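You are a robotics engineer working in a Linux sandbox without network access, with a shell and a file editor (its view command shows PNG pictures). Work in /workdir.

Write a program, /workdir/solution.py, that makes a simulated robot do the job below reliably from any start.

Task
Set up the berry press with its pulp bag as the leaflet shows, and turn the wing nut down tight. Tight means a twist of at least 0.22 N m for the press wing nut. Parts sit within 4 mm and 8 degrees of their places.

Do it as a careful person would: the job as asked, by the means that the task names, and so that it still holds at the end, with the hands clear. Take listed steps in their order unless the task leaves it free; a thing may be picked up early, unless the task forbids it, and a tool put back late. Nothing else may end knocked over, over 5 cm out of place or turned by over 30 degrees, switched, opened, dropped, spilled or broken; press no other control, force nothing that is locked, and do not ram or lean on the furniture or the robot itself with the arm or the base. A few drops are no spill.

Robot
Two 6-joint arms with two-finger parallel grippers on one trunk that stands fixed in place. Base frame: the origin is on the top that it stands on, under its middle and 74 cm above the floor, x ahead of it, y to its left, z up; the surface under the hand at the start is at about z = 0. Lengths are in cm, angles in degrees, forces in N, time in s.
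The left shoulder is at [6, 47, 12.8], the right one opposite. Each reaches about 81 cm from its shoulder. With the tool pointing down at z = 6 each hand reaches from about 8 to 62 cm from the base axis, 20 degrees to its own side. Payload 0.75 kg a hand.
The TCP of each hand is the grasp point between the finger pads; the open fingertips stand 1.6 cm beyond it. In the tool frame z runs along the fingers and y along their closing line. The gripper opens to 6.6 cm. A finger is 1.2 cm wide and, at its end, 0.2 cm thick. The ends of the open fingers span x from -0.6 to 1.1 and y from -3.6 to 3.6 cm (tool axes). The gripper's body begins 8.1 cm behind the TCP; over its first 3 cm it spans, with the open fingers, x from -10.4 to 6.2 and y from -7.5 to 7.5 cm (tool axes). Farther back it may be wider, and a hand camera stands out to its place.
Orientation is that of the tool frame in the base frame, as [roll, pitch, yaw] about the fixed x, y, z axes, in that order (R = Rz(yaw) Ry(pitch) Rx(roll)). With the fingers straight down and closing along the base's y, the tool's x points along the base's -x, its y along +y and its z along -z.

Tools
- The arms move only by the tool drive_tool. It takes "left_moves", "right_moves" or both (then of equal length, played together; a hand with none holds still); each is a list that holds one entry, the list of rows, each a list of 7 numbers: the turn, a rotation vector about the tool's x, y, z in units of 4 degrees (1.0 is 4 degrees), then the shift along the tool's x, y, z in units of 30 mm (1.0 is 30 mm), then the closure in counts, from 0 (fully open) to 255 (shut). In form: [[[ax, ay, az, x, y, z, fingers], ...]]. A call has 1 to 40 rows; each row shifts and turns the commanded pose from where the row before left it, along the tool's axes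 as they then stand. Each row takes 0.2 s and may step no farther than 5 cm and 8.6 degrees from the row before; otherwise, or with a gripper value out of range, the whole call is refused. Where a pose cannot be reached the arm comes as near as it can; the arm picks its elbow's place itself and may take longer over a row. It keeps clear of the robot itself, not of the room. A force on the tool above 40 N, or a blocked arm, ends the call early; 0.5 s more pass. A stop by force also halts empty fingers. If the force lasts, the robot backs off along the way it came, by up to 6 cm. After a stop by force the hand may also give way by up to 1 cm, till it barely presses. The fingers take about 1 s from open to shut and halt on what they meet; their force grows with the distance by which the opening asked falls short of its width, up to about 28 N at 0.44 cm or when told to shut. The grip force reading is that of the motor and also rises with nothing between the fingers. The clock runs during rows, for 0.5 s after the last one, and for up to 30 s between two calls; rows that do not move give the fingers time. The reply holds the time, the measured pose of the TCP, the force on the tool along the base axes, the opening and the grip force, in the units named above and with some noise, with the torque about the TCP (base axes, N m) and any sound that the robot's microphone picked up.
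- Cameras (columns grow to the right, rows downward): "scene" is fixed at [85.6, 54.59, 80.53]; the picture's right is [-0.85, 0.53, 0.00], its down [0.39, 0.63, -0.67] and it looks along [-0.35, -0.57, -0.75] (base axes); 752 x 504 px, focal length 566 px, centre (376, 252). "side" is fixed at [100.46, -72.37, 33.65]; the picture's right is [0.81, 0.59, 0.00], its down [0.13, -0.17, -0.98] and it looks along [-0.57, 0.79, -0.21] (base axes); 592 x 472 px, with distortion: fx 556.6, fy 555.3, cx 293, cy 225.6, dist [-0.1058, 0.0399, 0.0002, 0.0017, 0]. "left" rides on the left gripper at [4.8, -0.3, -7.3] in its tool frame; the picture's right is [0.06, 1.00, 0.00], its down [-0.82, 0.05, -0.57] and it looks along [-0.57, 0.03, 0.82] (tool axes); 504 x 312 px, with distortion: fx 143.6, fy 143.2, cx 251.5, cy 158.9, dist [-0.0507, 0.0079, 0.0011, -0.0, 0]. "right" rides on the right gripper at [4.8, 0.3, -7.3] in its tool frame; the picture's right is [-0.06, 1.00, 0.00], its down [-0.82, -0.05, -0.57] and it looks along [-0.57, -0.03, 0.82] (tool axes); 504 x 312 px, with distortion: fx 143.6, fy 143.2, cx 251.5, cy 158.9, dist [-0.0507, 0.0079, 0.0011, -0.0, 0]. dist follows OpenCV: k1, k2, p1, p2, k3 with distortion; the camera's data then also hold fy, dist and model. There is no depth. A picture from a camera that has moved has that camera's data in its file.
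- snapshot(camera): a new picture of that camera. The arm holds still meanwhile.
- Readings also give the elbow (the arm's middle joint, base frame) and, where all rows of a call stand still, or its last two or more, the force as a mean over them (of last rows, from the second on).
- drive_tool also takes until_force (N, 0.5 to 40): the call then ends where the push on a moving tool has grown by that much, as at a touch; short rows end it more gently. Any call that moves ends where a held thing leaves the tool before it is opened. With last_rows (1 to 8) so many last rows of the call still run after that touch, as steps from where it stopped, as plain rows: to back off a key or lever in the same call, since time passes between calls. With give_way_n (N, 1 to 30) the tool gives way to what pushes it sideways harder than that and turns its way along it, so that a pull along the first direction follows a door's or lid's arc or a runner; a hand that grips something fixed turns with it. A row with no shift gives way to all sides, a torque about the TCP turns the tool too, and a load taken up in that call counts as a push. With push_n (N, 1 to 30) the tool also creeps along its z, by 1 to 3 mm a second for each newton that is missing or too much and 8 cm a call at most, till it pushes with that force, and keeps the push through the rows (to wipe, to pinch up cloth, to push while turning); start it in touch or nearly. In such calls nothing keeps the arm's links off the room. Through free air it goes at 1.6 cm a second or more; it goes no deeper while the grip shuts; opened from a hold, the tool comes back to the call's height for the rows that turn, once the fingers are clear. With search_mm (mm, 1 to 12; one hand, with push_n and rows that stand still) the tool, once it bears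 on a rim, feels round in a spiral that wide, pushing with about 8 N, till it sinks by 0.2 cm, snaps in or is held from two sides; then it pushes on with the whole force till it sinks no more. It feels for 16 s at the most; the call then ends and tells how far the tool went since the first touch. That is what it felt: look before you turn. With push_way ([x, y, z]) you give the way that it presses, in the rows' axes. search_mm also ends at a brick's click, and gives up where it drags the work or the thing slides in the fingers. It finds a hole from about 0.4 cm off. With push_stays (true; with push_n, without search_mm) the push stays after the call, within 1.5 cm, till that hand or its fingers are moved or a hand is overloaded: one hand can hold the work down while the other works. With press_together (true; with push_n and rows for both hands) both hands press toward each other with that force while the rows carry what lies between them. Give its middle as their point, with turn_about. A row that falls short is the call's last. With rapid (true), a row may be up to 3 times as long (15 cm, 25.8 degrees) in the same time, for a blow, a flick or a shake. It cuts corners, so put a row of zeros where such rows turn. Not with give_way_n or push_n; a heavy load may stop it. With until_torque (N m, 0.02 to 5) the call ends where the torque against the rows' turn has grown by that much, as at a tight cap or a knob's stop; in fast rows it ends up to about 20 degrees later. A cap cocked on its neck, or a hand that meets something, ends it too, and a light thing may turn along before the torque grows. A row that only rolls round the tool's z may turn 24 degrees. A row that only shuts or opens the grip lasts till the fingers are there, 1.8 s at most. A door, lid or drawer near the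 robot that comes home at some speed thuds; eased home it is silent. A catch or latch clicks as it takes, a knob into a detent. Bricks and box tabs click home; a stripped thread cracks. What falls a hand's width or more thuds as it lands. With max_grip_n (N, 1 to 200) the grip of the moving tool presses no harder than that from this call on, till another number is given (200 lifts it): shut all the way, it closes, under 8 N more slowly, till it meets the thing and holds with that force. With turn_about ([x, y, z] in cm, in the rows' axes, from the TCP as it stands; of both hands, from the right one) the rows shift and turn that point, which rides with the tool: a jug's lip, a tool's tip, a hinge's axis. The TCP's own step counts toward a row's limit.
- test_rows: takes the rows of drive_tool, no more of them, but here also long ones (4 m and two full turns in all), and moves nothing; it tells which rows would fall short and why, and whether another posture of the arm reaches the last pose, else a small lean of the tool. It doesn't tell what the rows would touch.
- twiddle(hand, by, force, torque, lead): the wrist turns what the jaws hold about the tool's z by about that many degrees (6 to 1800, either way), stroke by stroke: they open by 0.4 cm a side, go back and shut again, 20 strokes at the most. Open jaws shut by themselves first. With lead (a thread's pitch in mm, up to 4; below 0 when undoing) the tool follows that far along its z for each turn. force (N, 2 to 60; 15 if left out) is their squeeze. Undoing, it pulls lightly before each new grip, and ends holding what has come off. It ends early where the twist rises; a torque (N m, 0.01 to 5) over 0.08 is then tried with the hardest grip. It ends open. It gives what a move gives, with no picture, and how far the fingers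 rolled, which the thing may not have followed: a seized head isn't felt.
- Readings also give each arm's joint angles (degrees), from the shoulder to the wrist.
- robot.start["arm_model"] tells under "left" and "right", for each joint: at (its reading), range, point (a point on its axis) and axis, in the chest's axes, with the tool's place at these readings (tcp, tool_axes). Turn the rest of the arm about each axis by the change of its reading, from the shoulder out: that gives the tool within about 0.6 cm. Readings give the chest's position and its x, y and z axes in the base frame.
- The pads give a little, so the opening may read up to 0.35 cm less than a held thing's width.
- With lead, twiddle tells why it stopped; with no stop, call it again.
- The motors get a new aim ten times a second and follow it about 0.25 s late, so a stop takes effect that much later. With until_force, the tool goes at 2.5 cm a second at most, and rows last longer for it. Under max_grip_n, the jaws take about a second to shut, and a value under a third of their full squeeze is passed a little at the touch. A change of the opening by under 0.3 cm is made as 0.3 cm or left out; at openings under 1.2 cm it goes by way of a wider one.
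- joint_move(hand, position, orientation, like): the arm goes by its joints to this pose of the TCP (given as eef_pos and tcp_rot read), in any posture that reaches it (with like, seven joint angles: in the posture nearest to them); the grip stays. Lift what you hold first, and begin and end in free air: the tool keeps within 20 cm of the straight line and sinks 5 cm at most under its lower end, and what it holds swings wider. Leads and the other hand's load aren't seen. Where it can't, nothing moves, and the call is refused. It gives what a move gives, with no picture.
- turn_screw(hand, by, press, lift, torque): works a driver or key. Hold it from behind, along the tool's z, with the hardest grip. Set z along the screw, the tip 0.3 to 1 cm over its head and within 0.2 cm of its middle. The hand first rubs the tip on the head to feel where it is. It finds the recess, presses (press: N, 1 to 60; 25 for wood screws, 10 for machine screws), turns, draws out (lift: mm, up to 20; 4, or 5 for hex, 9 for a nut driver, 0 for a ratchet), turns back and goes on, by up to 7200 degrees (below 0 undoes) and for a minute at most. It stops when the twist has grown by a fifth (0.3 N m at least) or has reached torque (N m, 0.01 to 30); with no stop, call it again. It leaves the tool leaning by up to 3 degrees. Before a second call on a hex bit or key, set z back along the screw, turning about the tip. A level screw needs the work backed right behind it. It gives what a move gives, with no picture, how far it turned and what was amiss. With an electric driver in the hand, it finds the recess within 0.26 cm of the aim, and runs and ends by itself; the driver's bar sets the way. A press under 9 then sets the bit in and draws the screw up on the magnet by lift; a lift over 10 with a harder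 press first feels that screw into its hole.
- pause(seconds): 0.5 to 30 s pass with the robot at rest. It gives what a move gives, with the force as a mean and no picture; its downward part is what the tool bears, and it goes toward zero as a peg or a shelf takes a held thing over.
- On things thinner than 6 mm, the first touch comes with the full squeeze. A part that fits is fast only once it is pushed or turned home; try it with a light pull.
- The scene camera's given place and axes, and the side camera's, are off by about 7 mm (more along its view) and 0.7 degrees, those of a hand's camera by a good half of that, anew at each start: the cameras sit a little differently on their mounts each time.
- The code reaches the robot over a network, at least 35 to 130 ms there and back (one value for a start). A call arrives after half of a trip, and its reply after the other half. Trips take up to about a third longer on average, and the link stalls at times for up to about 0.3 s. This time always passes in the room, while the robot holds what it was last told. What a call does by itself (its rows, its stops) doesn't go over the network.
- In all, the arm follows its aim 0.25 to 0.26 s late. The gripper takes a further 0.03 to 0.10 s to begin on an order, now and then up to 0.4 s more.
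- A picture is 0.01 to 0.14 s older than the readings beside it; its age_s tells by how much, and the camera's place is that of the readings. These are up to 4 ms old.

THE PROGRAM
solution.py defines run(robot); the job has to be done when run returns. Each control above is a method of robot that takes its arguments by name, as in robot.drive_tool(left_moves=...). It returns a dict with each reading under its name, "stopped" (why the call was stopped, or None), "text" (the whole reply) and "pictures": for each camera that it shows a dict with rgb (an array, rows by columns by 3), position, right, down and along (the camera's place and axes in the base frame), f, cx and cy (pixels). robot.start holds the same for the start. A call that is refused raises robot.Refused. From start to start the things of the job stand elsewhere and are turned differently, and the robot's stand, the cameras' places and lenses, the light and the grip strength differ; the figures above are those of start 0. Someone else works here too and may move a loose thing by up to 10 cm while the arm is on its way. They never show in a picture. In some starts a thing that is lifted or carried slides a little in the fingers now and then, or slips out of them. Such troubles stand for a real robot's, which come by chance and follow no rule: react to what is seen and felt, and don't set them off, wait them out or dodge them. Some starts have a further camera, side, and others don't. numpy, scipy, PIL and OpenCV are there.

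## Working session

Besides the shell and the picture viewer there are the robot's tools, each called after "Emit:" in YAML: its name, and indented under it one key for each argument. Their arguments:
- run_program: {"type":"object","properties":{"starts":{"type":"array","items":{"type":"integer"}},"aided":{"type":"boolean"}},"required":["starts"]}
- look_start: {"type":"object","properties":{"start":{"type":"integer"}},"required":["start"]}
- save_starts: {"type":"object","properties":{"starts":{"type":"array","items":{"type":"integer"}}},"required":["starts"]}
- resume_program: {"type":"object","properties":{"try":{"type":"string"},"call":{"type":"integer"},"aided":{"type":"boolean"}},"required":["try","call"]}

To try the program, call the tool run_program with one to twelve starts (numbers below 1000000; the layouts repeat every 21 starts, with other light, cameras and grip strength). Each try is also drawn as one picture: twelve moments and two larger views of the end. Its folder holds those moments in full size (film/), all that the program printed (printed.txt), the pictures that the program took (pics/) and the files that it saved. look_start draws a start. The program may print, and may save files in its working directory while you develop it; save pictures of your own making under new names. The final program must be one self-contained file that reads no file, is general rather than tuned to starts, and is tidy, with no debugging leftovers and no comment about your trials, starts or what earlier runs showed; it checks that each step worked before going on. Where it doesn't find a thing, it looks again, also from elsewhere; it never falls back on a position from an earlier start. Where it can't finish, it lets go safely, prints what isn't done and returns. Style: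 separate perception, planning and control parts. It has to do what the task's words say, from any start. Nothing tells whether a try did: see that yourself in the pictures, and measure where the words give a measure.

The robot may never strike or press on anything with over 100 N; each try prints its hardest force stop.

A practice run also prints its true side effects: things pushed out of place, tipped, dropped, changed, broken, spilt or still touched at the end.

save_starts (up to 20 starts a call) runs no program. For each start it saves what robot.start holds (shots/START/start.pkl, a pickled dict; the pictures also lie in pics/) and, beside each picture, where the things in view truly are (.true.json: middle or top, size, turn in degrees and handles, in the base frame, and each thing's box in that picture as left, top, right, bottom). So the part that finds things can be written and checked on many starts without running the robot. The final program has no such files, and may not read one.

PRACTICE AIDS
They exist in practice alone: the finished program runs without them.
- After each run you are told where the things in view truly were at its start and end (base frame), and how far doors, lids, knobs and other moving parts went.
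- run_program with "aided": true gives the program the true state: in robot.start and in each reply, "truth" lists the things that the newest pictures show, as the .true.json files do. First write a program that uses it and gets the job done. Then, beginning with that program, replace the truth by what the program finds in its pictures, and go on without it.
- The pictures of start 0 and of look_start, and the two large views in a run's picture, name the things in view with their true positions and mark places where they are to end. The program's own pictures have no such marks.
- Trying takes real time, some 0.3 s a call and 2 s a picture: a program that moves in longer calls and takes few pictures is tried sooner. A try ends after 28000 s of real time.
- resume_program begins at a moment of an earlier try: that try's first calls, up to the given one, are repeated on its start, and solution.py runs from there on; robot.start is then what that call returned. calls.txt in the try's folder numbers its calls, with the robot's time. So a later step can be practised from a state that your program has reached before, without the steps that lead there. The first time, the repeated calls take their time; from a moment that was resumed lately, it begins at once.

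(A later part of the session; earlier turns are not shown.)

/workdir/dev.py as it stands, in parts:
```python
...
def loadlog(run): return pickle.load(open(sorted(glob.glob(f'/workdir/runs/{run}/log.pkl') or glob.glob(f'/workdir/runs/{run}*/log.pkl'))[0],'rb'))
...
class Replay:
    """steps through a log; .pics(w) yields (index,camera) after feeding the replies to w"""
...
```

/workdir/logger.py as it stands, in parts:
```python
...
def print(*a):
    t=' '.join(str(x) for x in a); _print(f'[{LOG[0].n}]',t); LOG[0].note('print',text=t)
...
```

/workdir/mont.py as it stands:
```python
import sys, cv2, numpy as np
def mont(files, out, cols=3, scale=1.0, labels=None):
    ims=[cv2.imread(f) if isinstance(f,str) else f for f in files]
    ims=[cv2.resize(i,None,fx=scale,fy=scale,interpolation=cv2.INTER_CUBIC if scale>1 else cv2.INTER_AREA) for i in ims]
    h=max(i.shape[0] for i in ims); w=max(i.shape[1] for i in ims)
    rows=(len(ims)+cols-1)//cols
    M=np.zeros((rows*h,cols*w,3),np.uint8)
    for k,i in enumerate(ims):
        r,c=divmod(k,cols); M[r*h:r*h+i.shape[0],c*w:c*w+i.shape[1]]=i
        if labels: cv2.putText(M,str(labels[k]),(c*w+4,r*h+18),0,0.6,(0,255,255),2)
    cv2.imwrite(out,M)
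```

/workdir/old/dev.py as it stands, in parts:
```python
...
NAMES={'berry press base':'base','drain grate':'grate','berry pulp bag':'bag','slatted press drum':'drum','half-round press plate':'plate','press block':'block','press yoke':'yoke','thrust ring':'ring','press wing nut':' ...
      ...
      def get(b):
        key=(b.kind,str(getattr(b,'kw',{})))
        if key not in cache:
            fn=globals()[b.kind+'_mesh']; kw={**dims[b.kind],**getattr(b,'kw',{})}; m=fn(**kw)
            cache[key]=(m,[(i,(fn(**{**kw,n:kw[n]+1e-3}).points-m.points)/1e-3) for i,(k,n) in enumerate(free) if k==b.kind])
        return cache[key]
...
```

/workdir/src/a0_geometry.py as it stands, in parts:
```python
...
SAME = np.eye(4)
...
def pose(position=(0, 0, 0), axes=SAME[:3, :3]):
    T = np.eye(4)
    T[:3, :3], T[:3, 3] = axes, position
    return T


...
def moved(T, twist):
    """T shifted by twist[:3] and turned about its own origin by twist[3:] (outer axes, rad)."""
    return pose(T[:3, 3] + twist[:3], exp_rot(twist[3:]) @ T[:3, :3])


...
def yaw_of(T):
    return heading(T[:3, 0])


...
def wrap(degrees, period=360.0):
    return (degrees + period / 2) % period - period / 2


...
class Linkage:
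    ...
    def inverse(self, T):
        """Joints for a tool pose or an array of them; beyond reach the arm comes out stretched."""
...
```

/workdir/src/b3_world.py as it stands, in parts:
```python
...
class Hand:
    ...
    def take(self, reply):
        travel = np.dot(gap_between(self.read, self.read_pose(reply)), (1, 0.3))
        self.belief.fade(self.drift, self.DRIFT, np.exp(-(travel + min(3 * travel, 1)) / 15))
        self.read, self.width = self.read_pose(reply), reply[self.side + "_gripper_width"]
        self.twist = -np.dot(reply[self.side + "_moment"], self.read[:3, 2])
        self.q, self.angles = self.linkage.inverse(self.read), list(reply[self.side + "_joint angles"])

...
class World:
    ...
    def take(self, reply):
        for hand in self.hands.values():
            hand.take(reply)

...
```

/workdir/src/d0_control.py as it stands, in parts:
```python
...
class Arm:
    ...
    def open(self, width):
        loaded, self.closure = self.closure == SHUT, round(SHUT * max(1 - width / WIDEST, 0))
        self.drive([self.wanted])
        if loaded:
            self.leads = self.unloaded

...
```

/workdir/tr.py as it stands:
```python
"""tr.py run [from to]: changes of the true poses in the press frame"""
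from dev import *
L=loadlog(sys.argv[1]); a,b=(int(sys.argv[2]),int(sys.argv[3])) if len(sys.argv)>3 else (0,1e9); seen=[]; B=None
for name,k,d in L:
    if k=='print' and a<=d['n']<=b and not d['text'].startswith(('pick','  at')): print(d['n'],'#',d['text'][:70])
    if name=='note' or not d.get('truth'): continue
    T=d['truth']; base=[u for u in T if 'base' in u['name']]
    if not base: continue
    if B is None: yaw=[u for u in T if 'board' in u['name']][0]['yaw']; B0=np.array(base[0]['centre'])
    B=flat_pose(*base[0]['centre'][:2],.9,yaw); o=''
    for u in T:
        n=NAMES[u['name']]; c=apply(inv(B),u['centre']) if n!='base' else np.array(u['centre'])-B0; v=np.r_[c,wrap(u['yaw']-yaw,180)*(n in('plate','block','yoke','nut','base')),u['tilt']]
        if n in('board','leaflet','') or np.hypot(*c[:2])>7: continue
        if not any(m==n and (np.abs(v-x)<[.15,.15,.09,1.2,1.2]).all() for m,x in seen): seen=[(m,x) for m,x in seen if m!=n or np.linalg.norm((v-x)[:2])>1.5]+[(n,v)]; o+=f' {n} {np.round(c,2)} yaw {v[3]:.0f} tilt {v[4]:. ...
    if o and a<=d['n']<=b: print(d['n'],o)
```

Emit:
run_program:
  starts: [6,7,1,3]
  aided: true

```text
start 6: the program ran to its end; ended at 450 s after 447 calls; force stops 0; side effects: none; picture: runs/028_start6/film.png
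truly, at the start (base frame, cm): berry press base middle [43.3, -4.3, 9.3], turned 83.0 degrees; drain grate middle [60.4, -5.7, 2.2], turned 151.0 degrees; berry pulp bag middle [51.2, -34.2, 2.9], turned -83.0 degrees; slatted press drum middle [37.1, -24.6, 4.4], turned 83.0 degrees; half-round press plate middle [38.4, 13.5, 2.5], turned 83.0 degrees; press block middle [44.7, 22.0, 1.9], turned 85.0 degrees; half-round press plate middle [48.5, 12.2, 2.5], turned -97.0 degrees; press block middle [34.8, 26.7, 1.9], turned -163.0 degrees; press yoke middle [61.7, 20.9, 2.2], turned 19.0 degrees; thrust ring middle [53.6, 25.6, 1.4], turned -158.0 degrees; press wing nut middle [64.1, 6.9, 2.3], turned -122.0 degrees; leaflet middle [21.6, -1.4, 14.2], turned 83.0 degrees; project board middle [37.8, -3.5, 0.5], turned 83.0 degrees
truly, at the end (base frame, cm): berry press base middle [43.3, -4.3, 9.3], turned 83.0 degrees; berry pulp bag middle [43.4, -4.5, 6.3], turned 28.0 degrees; slatted press drum middle [43.3, -4.3, 7.2], turned -3.0 degrees; half-round press plate middle [42.3, 13.2, 2.5], turned 40.0 degrees; press block middle [44.7, 22.0, 1.9], turned 85.0 degrees; half-round press plate middle [45.8, -4.7, 9.9], turned -96.0 degrees; press block middle [34.8, 26.7, 1.9], turned -163.0 degrees; press yoke middle [61.7, 20.9, 2.2], turned 19.0 degrees; thrust ring middle [53.6, 25.6, 1.4], turned -158.0 degrees; press wing nut middle [64.1, 6.9, 2.3], turned -122.0 degrees; project board middle [37.8, -3.5, 0.5], turned 83.0 degrees; leaflet middle [21.6, -1.4, 14.2], turned 83.0 degrees
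[370] Setback: the left hand is blocked
[419] Setback: the bag is out of reach
[423] Setback: the bag is out of reach
[427] Setback: the bag is out of reach
[431] Setback: the bag is out of reach
[435] Setback: the bag is out of reach
[439] Setback: the bag is out of reach
[443] Setback: the bag is out of reach
[447] END False ['bag', 'plate', 'block', 'block', 'yoke', 'ring', 'nut']

start 7: the program ran to its end; ended at 831 s after 770 calls; force stops 0; side effects: none; picture: runs/028_start7/film.png
truly, at the start (base frame, cm): berry press base middle [42.9, -2.3, 9.3], turned 87.0 degrees; drain grate middle [58.0, -14.7, 2.2], turned -82.0 degrees; berry pulp bag middle [52.6, -36.7, 2.9], turned 95.0 degrees; slatted press drum middle [38.3, -23.1, 4.4], turned 87.0 degrees; half-round press plate middle [36.7, 15.0, 2.5], turned 87.0 degrees; press block middle [42.3, 23.9, 1.9], turned 89.0 degrees; half-round press plate middle [49.9, 14.8, 2.5], turned 113.0 degrees; press block middle [34.3, 26.9, 1.9], turned 5.0 degrees; press yoke middle [60.6, 18.4, 2.2], turned -47.0 degrees; thrust ring middle [64.9, 3.0, 1.1], turned -39.0 degrees; press wing nut middle [53.5, 34.0, 1.3], turned 40.0 degrees; leaflet middle [21.0, -1.2, 14.2], turned 87.0 degrees; project board middle [37.4, -2.1, 0.5], turned 87.0 degrees
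truly, at the end (base frame, cm): berry press base middle [42.9, -2.4, 9.3], turned 87.0 degrees; berry pulp bag middle [43.0, -2.5, 6.3], turned 65.0 degrees; slatted press drum middle [42.9, -2.3, 7.2], turned 99.0 degrees; half-round press plate middle [45.6, -2.3, 9.9], turned -91.0 degrees; press block middle [42.9, -4.4, 11.9], turned 90.0 degrees; half-round press plate middle [40.3, -2.3, 9.9], turned 90.0 degrees; press block middle [43.0, -0.3, 11.9], turned 90.0 degrees; press yoke middle [42.9, -2.4, 13.6], turned -90.0 degrees; thrust ring middle [43.0, -2.3, 15.4], turned -123.0 degrees; press wing nut middle [53.5, 34.0, 1.3], turned 40.0 degrees; project board middle [37.4, -2.1, 0.5], turned 87.0 degrees; leaflet middle [21.0, -1.2, 14.2], turned 87.0 degrees
[189]   found drum [-28.1   -1.11   3.69] tilt 0 moved 8.6
[189] Setback: the drum isn't where it was
[770]   found nut [ 36.25 -10.36   0.33] tilt 90 moved 1.2
[770] CRASH SystemError('tumbled') ['work:1882', 'move:1727', 'grasp:1710', 'confirm:1061', 'true_find:1916']

start 1: the program ran to its end; ended at 1427 s after 1160 calls; force stops 0; side effects: none; picture: runs/028_start1/film.png
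truly, at the start (base frame, cm): berry press base middle [51.0, 1.3, 9.3], turned 97.0 degrees; drain grate middle [62.5, -12.2, 2.2], turned 100.0 degrees; berry pulp bag middle [63.2, -32.5, 2.7], turned -7.0 degrees; slatted press drum middle [50.0, -20.0, 4.4], turned 97.0 degrees; half-round press plate middle [41.9, 17.3, 2.5], turned 97.0 degrees; press block middle [45.8, 27.1, 1.9], turned 99.0 degrees; half-round press plate middle [64.8, 21.4, 2.5], turned -29.0 degrees; press block middle [46.4, 36.5, 1.7], turned 4.0 degrees; press yoke middle [59.5, 32.5, 2.2], turned -145.0 degrees; thrust ring middle [53.4, 15.1, 1.4], turned -121.0 degrees; press wing nut middle [36.2, 32.6, 2.3], turned 107.0 degrees; leaflet middle [29.2, -1.3, 14.2], turned 97.0 degrees; project board middle [45.5, 0.6, 0.5], turned 97.0 degrees
truly, at the end (base frame, cm): berry press base middle [50.9, 1.4, 9.3], turned 97.0 degrees; berry pulp bag middle [51.1, 1.4, 6.3], turned -51.0 degrees; slatted press drum middle [50.8, 1.5, 7.2], turned 54.0 degrees; half-round press plate middle [48.2, 1.1, 9.9], turned 97.0 degrees; press block middle [51.0, -0.6, 11.9], turned -84.0 degrees; half-round press plate middle [53.4, 1.7, 9.9], turned -84.0 degrees; press block middle [50.7, 3.4, 11.9], turned 96.0 degrees; press yoke middle [50.8, 1.4, 13.6], turned 96.0 degrees; thrust ring middle [51.0, 1.4, 15.4], turned -87.0 degrees; press wing nut middle [50.9, 1.4, 17.3], turned 92.0 degrees; leaflet middle [29.3, -1.3, 14.2], turned 97.0 degrees; project board middle [45.5, 0.6, 0.5], turned 97.0 degrees
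[402]   found plate [ 11.68 -14.57   1.62] tilt 0 moved 6.9
[402] Setback: the plate isn't where it was
[1160] END True []

start 3: the program ran to its end; ended at 1226 s after 1060 calls; force stops 0; side effects: none; picture: runs/028_start3/film.png
truly, at the start (base frame, cm): berry press base middle [40.7, 0.8, 9.3], turned 93.0 degrees; drain grate middle [54.9, -10.0, 2.2], turned 93.0 degrees; berry pulp bag middle [60.0, -25.3, 2.9], turned 92.0 degrees; slatted press drum middle [40.6, -25.4, 4.4], turned 153.0 degrees; half-round press plate middle [32.7, 17.3, 2.5], turned 93.0 degrees; press block middle [37.3, 26.8, 1.9], turned 95.0 degrees; half-round press plate middle [42.9, 17.9, 2.5], turned -87.0 degrees; press block middle [26.1, 29.7, 1.9], turned 19.0 degrees; press yoke middle [54.0, 20.7, 2.2], turned -6.0 degrees; thrust ring middle [62.8, -0.2, 1.0], turned -90.0 degrees; press wing nut middle [58.9, 27.4, 2.3], turned 161.0 degrees; leaflet middle [18.9, -0.5, 14.2], turned 93.0 degrees; project board middle [35.2, 0.5, 0.5], turned 93.0 degrees
truly, at the end (base frame, cm): berry press base middle [40.7, 0.8, 9.3], turned 93.0 degrees; berry pulp bag middle [40.6, 0.8, 6.3], turned 85.0 degrees; slatted press drum middle [40.5, 0.8, 7.2], turned 31.0 degrees; half-round press plate middle [37.9, 0.6, 9.9], turned 94.0 degrees; press block middle [40.4, 2.8, 11.9], turned -86.0 degrees; half-round press plate middle [43.3, 1.0, 9.9], turned -86.0 degrees; press block middle [40.8, -1.3, 11.9], turned 94.0 degrees; press yoke middle [40.7, 0.7, 13.6], turned -86.0 degrees; thrust ring middle [40.8, 0.7, 15.4], turned 8.0 degrees; press wing nut middle [40.7, 0.8, 17.3], turned 70.0 degrees; project board middle [35.2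, 0.4, 0.5], turned 93.0 degrees; leaflet middle [18.9, -0.5, 14.2], turned 93.0 degrees
[1060] END True []
```

```bash
cd /workdir && export OMP_NUM_THREADS=1 OPENBLAS_NUM_THREADS=1 && sed -i "s/startswith(('pick','  at'))/startswith(('survey','carry'))/" tr.py && python tr.py 028_start6 160 420 | cut -c1-150; python tl.py 028_start6 335 371 | cut -c1-130;  python tl.py 028_start6 160 420 bag | grep 'LOOK.*scene' | sed 's/LOOK.*bag/bag/; s/ plate.*//; s/ drum.*//' | awk 'NR%3==0' | cut -c1-120
```

```text
160 # release bag right cost 1.4 skew 0 base lean 34
163  bag [-0.19 -0.12  5.4 ] yaw -0 tilt 0;
171 # grasp drum right cost 1.0 skew 0 base lean 36
192  drum [ 0.1   0.01 21.5 ] yaw -0 tilt 1;
194 # lower drum right cost 1.1 skew 0 base lean 36
198  drum [ 0.1   0.01 20.9 ] yaw -0 tilt 0;
240  drum [-0.1  -0.01  6.3 ] yaw -0 tilt 0;
242 # release drum right cost 1.1 skew 0 base lean 36
253 # grasp plate left cost 2.2 skew 0 base lean 45
271  plate [ 0.01 -2.52 13.3 ] yaw 1 tilt 1;
272  plate [ 0.01 -2.52 13.4 ] yaw 1 tilt 1;
273 # lower plate left cost 2.2 skew 0 base lean 45
278  plate [-0.09 -2.53 12.7 ] yaw 1 tilt 0;
301  plate [-0.09 -2.53  9.  ] yaw 1 tilt 0;
303 # release plate left cost 2.2 skew 0 base lean 45
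314 # grasp plate left cost 2.4 skew 0 base lean 27
330  plate [-0.24  2.79 13.5 ] yaw 1 tilt 0;
332 # lower plate left cost 2.4 skew 0 base lean 27
337  plate [-0.01  2.52 12.7 ] yaw 0 tilt 0;
358  plate [-0.11  2.51 10.  ] yaw 1 tilt 1;
370 # Setback: the left hand is blocked
370 # recover
372  plate [-0.11  2.51 15.5 ] yaw 0 tilt 1;
378 # lower plate left cost 3.4 skew 0 board lean 27
408 # release plate left cost 3.4 skew 0 board lean 27
419 # Setback: the bag is out of reach
419 # recover
335 l [43.37 -4.54 11.89] lag [-0.15  0.06 -0.16] F [ 4 -7 -2] w 1.48
336 l [43.54 -4.6  11.91] lag [ 0.01  0.   -0.16] F [ 6 -6 -2] w 1.48
339 LOOK ['left', 'scene', 'side']  plate 0.7 [43.55 -4.59 11.9 ] tilt 0.4 err [ 0.13 -0.28 -0.13  0.12  0.44]
340 l [43.53 -4.67 11.99] lag [-0.   -0.04  0.21] F [ 0 -2  3] w 1.48
341 l [43.6  -4.68 11.83] lag [ 0.06 -0.05  0.05] F [ 2 -2  5] w 1.48
342 l [43.6  -4.52 11.56] lag [ 0.04  0.06 -0.19] F [ 4 -6  4] w 1.48
343 l [43.54 -4.51 11.47] lag [-0.01  0.09 -0.28] F [ 3 -4 -1] w 1.48
344 l [43.56 -4.54 11.57] lag [ 0.01  0.07 -0.19] F [-2  2 -6] w 1.48
345 l [43.62 -4.6  11.83] lag [0.07 0.01 0.05] F [ 0  0 -4] w 1.48
346 l [43.58 -4.74 11.89] lag [ 0.04 -0.11  0.1 ] F [ 7 -8 -1] w 1.48
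347 l [43.56 -4.72 11.86] lag [ 0.01 -0.11  0.08] F [ 11 -13   1] w 1.48
348 l [43.49 -4.61 11.73] lag [-0.05 -0.01 -0.02] F [ 12 -12   1] w 1.48
349 l [43.56 -4.65 11.7 ] lag [ 0.01 -0.04  0.2 ] F [ 14 -15   3] w 1.48
350 l [43.6  -4.67 11.43] lag [ 0.05 -0.06  0.18] F [ 13 -14   2] w 1.48
351 l [43.56 -4.58 11.  ] lag [0.01 0.02 0.01] F [ 14 -16   2] w 1.48
352 l [43.52 -4.62 10.67] lag [-0.03 -0.01 -0.07] F [ 14 -18   2] w 1.48
353 l [43.54 -4.64 10.12] lag [-0.01 -0.03  0.07] F [ 13 -16   3] w 1.48
354 l [43.54 -4.58  9.52] lag [-0.01  0.03  0.1 ] F [  9 -11   2] w 1.48
355 l [43.6  -4.67  9.2 ] lag [ 0.04 -0.05  0.36] F [ 6 -6  6] w 1.48
356 l [43.62 -4.71  9.19] lag [ 0.06 -0.08  0.58] F [ 3 -4  7] w 1.48
357 l [43.62 -4.71  9.2 ] lag [ 0.06 -0.07  0.71] F [-1  1  5] w 1.48
360 LOOK ['left', 'scene', 'side']  plate 0.71 [43.63 -4.74  9.16] tilt 0.9 err [ 0.19 -0.33 -0.2  -0.58 -0.15]
361 l [43.64 -4.68 10.29] lag [ 0.1  -0.02  0.62] F [ 4 -5 -2] w 1.48
362 l [43.4  -4.54  9.44] lag [-0.11  0.11 -0.18] F [-4  5  0] w 1.48
363 l [43.48 -4.5   9.39] lag [-0.03  0.15 -0.23] F [-11  13  -4] w 1.48
364 l [43.58 -4.68  9.57] lag [ 0.06 -0.03 -0.07] F [-5  6 -4] w 1.48
365 l [43.55 -4.73  9.58] lag [ 0.03 -0.07 -0.07] F [ 8 -8 -2] w 1.48
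366 l [43.42 -4.74  9.59] lag [-0.08 -0.07 -0.05] F [  8 -10  -2] w 1.48
367 l [43.4  -4.63  9.6 ] lag [-0.1   0.03 -0.05] F [ 3 -6 -2] w 1.48
368 l [43.41 -4.6   9.57] lag [-0.1   0.07 -0.07] F [-2  2 -3] w 1.48
369 l [43.62 -4.81 10.28] lag [ 0.09 -0.13  0.6 ] F [-3  2 -2] w 1.48
370 l [43.58 -4.76 10.25] lag [-0.04  0.05 -0.03] F [-5  7 -4] w 1.48
370 # Setback: the left hand is blocked
370 # recover
371 l [43.62 -4.72 14.75] lag [0.04 0.04 0.01] F [-15  16  -7] w 1.48
171 bag 0.61 [43.6  -4.72  4.27] tilt 0.3 err [ 0.19 -0.22 -0.03  0.    0.32]
194 bag 0.54 [43.57 -4.69  4.27] tilt 0.5 err [ 0.16 -0.18 -0.03  0.    0.52]
247 bag 0.67 [43.62 -4.66  4.27] tilt 0.9 err [ 0.19 -0.15 -0.03  0.    0.86]
269 bag 0.79 [43.66 -4.74  4.28] tilt 0.8 err [ 0.23 -0.23 -0.02  0.    0.81]
303 bag 0.46 [43.63 -4.81  4.29] tilt 0.6 err [ 0.21 -0.31 -0.01  0.    0.6 ]
319 bag 0.71 [43.66 -4.9   4.29] tilt 0.6 err [ 0.25 -0.39 -0.01  0.    0.6 ]
339 bag None [43.69 -4.93  4.29] tilt 0.6 err [ 0.27 -0.42 -0.01  0.    0.59]
378 bag 0.73 [43.68 -4.93  4.28] tilt 0.6 err [ 0.26 -0.42 -0.02  0.    0.59]
413 bag 0.73 [43.71 -4.96  4.28] tilt 0.6 err [ 0.29 -0.45 -0.02  0.    0.57]
```

```bash
cd /workdir && export OMP_NUM_THREADS=1 OPENBLAS_NUM_THREADS=1 && cat > tmp/q.py <<'E'
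import sys; sys.path.insert(0,'.')
from dev import *
for run in sorted(glob.glob('runs/02[78]_*')):
    L=loadlog(run[5:]); tr=[d['truth'] for n,k,d in L if n!='note' and d.get('truth')][0]; y=[u['yaw'] for u in tr if 'base' in u['name']][0]
    ls=[d for n,k,d in L if k=='look']; ls=ls[2::len(ls)//6]
    print(run,'base',[round(wrap(yaw_of(d['things'][1][0])-y),1) for d in ls],'board',[round(wrap(yaw_of(d['things'][0][0])-y),1) for d in ls])
E
python tmp/q.py; python tr.py 028_start7 300 700 | grep -v -e 'tilt [1-9]' | cut -c1-190 | tail -32
```

```text
runs/027_start1 base [-0.0, -0.4, -1.3, -0.9, -2.1, -2.0, -2.1] board [-0.2, -0.4, -0.7, -0.7, -0.7, -0.6, -0.6]
runs/027_start6 base [0.0, 0.1, 0.1, 0.1, 0.1, 0.5] board [-0.3, -0.3, -0.4, -0.5, -0.6, -0.6]
runs/027_start8 base [-0.0, -0.2, -0.3, -0.5, -0.4, -0.4, -0.5] board [0.4, 0.5, 0.5, 0.5, 0.6, 0.6, 0.6]
runs/028_start1 base [-0.0, -0.2, -0.8, -0.8, -0.9, -0.8] board [-0.2, -0.4, -0.6, -0.6, -0.6, -0.6]
runs/028_start3 base [-0.0, 0.0, -0.2, -0.4, -0.3, -0.1] board [0.1, -0.1, -0.5, -0.7, -0.7, -0.7]
runs/028_start6 base [0.0, 0.1, 0.3, 0.4, 0.4, 0.5, 1.0] board [-0.3, -0.3, -0.3, -0.3, -0.5, -0.5, -0.5]
runs/028_start7 base [0.0, 0.2, 0.7, 1.5, 2.9, 3.2] board [-0.0, -0.1, -0.3, -0.2, -0.2, -0.2]
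325  plate [0.06 2.61 9.  ] yaw 1 tilt 0;
326  plate [0.06 2.61 9.1 ] yaw 1 tilt 0;
327 # release plate left cost 1.8 skew 0 base lean 18
330  plate [0.06 2.61 9.  ] yaw 1 tilt 0;
339 # grasp plate left cost 4.3 skew 0 board lean 0
358 # lower plate left cost 4.3 skew 0 board lean 0
386 # release plate left cost 4.3 skew 0 board lean 0
397 # grasp plate left cost 2.1 skew 0 base lean 45
417 # lower plate left cost 2.1 skew 0 base lean 45
459 # release plate left cost 2.1 skew 0 base lean 45
470 # grasp block left cost 1.4 skew 0 base lean 36
489 # lower block left cost 1.4 skew 0 base lean 36
535  plate [ 0.14 -2.6   9.  ] yaw 2 tilt 0; plate [-0.24  2.69  9.  ] yaw 3 tilt 0; block [ 2.   0.1 11. ] yaw 3 tilt 0;
537 # release block left cost 1.4 skew 0 base lean 36
548 # grasp block left cost 6.3 skew 0 base AIR lean 55
570 # grasp block right cost 6.3 skew 0 base lean 45
593 # lower block right cost 6.3 skew 0 base lean 45
628 # release block right cost 6.3 skew 0 base lean 45
631  block [-2.  -0.1 11. ] yaw 3 tilt 0;
639 # grasp yoke left cost 0.9 skew 0 base lean 36
663 # lower yoke left cost 0.9 skew 0 base lean 36
698  yoke [-0.1  -0.01 12.8 ] yaw 3 tilt 0;
700 # release yoke left cost 0.9 skew 0 base lean 36
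```

```bash
cd /workdir && export OMP_NUM_THREADS=1 OPENBLAS_NUM_THREADS=1 && cat > jq.py <<'E'
"""jq.py run from to: joints and aims"""
from dev import *
r=Replay(sys.argv[1]); w=World(r); a,b=int(sys.argv[2]),int(sys.argv[3]); aim={}
for name,k,d in r.log:
    if name=='joint_move': aim[k['hand']]=pose(k['position'],Rotation.from_euler('xyz',k['orientation'],degrees=True).as_matrix())
    if name=='drive_tool':
        s='left' if 'left_moves' in k else 'right'; h=w.hands[s]; w.take(d)
        for row in k[s+'_moves'][0]: aim[s]=aim[s]@moved(SAME,np.r_[np.array(row[3:6])*3,np.radians(row[:3])*4])
        if a<=d['n']<=b: q=h.linkage.inverse(aim[s]); print(d['n'],len(k[s+'_moves'][0]),'aim',q[:5],'q-aim',(h.q-q)[:5],'z %.2f'%h.read[2,3],np.round(d[s+'_force']))
E
python jq.py 028_start6 340 370
```

```text
340 1 aim [-48.45  38.81  49.49 -17.23  73.69] q-aim [-0.27  1.2  -0.46  0.08  0.76] z 14.11 [ 0. -2.  3.]
341 1 aim [-48.45  39.26  49.56 -17.17  73.66] q-aim [-0.27  0.75 -0.23  0.09  0.39] z 13.95 [ 2. -2.  5.]
342 1 aim [-48.47  38.96  49.63 -17.17  73.71] q-aim [-0.25  1.05  0.05  0.28  0.29] z 13.72 [ 4. -6.  4.]
343 1 aim [-48.64  38.2   49.46 -17.14  73.65] q-aim [-0.05  1.81  0.39  0.08  0.36] z 13.63 [ 3. -4. -1.]
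344 1 aim [-48.79  37.74  48.94 -17.08  73.59] q-aim [0.07 2.23 0.81 0.11 0.41] z 13.72 [-2.  2. -6.]
345 1 aim [-48.88  37.69  48.69 -17.15  73.56] q-aim [0.15 2.3  0.61 0.27 0.62] z 13.96 [ 0.  0. -4.]
346 1 aim [-48.97  37.68  49.19 -17.26  73.54] q-aim [0.16 2.33 0.05 0.27 0.48] z 14.00 [ 7. -8. -1.]
347 1 aim [-48.88  37.66  49.69 -17.27  73.65] q-aim [ 0.09  2.33 -0.35  0.15  0.34] z 13.98 [ 11. -13.   1.]
348 1 aim [-48.83  37.64  49.76 -17.08  73.73] q-aim [ 0.02  2.31 -0.25  0.1   0.43] z 13.88 [ 12. -12.   1.]
349 1 aim [-48.8   37.62  50.31 -17.12  73.07] q-aim [-0.01  2.39 -0.8   0.21  0.91] z 13.83 [ 14. -15.   3.]
350 1 aim [-48.76  37.6   50.83 -17.29  72.63] q-aim [-0.06  2.46 -0.89  0.38  0.85] z 13.56 [ 13. -14.   2.]
351 1 aim [-48.73  37.56  51.36 -17.47  72.2 ] q-aim [-0.11  2.39 -0.52  0.62  0.67] z 13.15 [ 14. -16.   2.]
352 1 aim [-48.72  37.57  51.85 -17.56  71.73] q-aim [-0.06  2.49 -0.49  0.31  0.67] z 12.81 [ 14. -18.   2.]
353 2 aim [-48.72  37.73  53.1  -17.7   70.49] q-aim [-0.07  2.12 -0.25  0.28  0.39] z 12.25 [ 13. -16.   3.]
354 2 aim [-48.73  38.17  54.15 -17.82  69.44] q-aim [-0.05  1.7  -0.2   0.34  0.45] z 11.65 [  9. -11.   2.]
355 2 aim [-48.76  39.01  55.09 -17.97  68.42] q-aim [ 0.02  0.79 -0.24  0.16  0.29] z 11.30 [ 6. -6.  6.]
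356 1 aim [-48.8   39.13  55.48 -17.97  68.06] q-aim [ 0.07  0.57 -0.33  0.01  0.24] z 11.27 [ 3. -4.  7.]
357 1 aim [-48.81  38.99  55.68 -17.87  67.95] q-aim [ 0.09  0.67 -0.45 -0.09  0.31] z 11.27 [-1.  1.  5.]
361 3 aim [-48.67  37.86  52.53 -17.7   70.25] q-aim [-0.04  1.91  0.17  0.2   0.63] z 12.44 [ 4. -5. -2.]
362 2 aim [-48.83  39.24  53.68 -17.65  70.17] q-aim [ 0.06  0.88 -0.28  0.13  0.63] z 11.65 [-4.  5.  0.]
363 1 aim [-48.83  39.03  53.06 -17.71  70.01] q-aim [0.09 1.14 0.32 0.32 0.75] z 11.60 [-11.  13.  -4.]
364 1 aim [-48.93  38.56  52.59 -17.87  69.93] q-aim [0.17 1.65 0.55 0.35 0.54] z 11.75 [-5.  6. -4.]
365 1 aim [-48.96  37.93  52.96 -17.91  69.99] q-aim [0.17 2.21 0.33 0.33 0.28] z 11.75 [ 8. -8. -2.]
366 1 aim [-48.91  37.75  53.31 -17.92  70.08] q-aim [ 0.12  2.46 -0.17  0.14  0.55] z 11.76 [  8. -10.  -2.]
367 1 aim [-48.78  37.72  53.51 -17.81  70.04] q-aim [0.01 2.15 0.23 0.06 0.27] z 11.77 [ 3. -6. -2.]
368 1 aim [-48.72  37.88  53.1  -17.76  69.94] q-aim [-0.08  2.05  0.51  0.2   0.54] z 11.75 [-2.  2. -3.]
369 1 aim [-48.66  38.03  52.66 -17.82  69.87] q-aim [-0.17  1.87 -0.13  0.4   0.89] z 12.41 [-3.  2. -2.]
370 1 aim [-48.8   38.43  52.03 -17.5   70.73] q-aim [-0.04  1.49  0.44  0.21  0.26] z 12.39 [-5.  7. -4.]
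```

```bash
cd /workdir && export OMP_NUM_THREADS=1 OPENBLAS_NUM_THREADS=1 && cat > tmp/q.py <<'E'
import sys; sys.path.insert(0,'.')
from dev import *
S={}
for f in glob.glob('shots/*/pics/*.true.json'):
    for u in json.load(open(f))['things']:
        if not NAMES[u['name']]: S.setdefault((f.split('/')[1],u['name']),(u['centre'],u['size']))
print(len(S),list(S.items())[:8]); print([n for n in range(40) if not os.path.exists(f'shots/{n}/pics/000_side.png')])
for run in sorted(glob.glob('runs/02[78]_*')):
    L=loadlog(run[5:]); o={u['name']:(u['centre'],u['size']) for n,k,d in L if n!='note' for u in d.get('truth',[]) if not NAMES[u['name']]}; print(run,o)
for run,name,a,b in (('028_start1','plate',380,402),('028_start7','drum',170,189),('027_start1','yoke',1400,1423)):
    print(run,{(tuple(u['centre']),u['yaw']):d['n'] for n,k,d in loadlog(run) if n!='note' and a<=d['n']<=b for u in d.get('truth',[]) if NAMES[u['name']]==name})
E
python tmp/q.py
```

```text
0 []
[]
runs/027_start1 {'rusty impeller': ([17.4, 50.1, -32.6], [8.0, 7.9, 3.0])}
runs/027_start6 {}
runs/027_start8 {'spare pump body': ([22.6, 30.0, -28.5], [16.4, 14.2, 11.1]), 'scrap tray': ([31.8, 48.0, -33.0], [12.5, 12.5, 2.2])}
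runs/028_start1 {'rusty impeller': ([17.4, 50.1, -32.6], [8.0, 7.9, 3.0])}
runs/028_start3 {}
runs/028_start6 {}
runs/028_start7 {}
028_start1 {((48.3, 1.0, 10.0), 97.0): 385, ((64.8, 21.4, 2.5), -29.0): 397, ((48.3, 1.0, 9.9), 97.0): 402, ((64.4, 14.2, 2.5), -29.0): 402}
028_start7 {((38.3, -23.1, 4.4), 87.0): 184, ((43.2, -30.4, 4.4), 88.0): 189}
027_start1 {((59.5, 32.6, 2.2), -145.0): 1410, ((50.9, 29.9, 2.2), -143.0): 1423}
```

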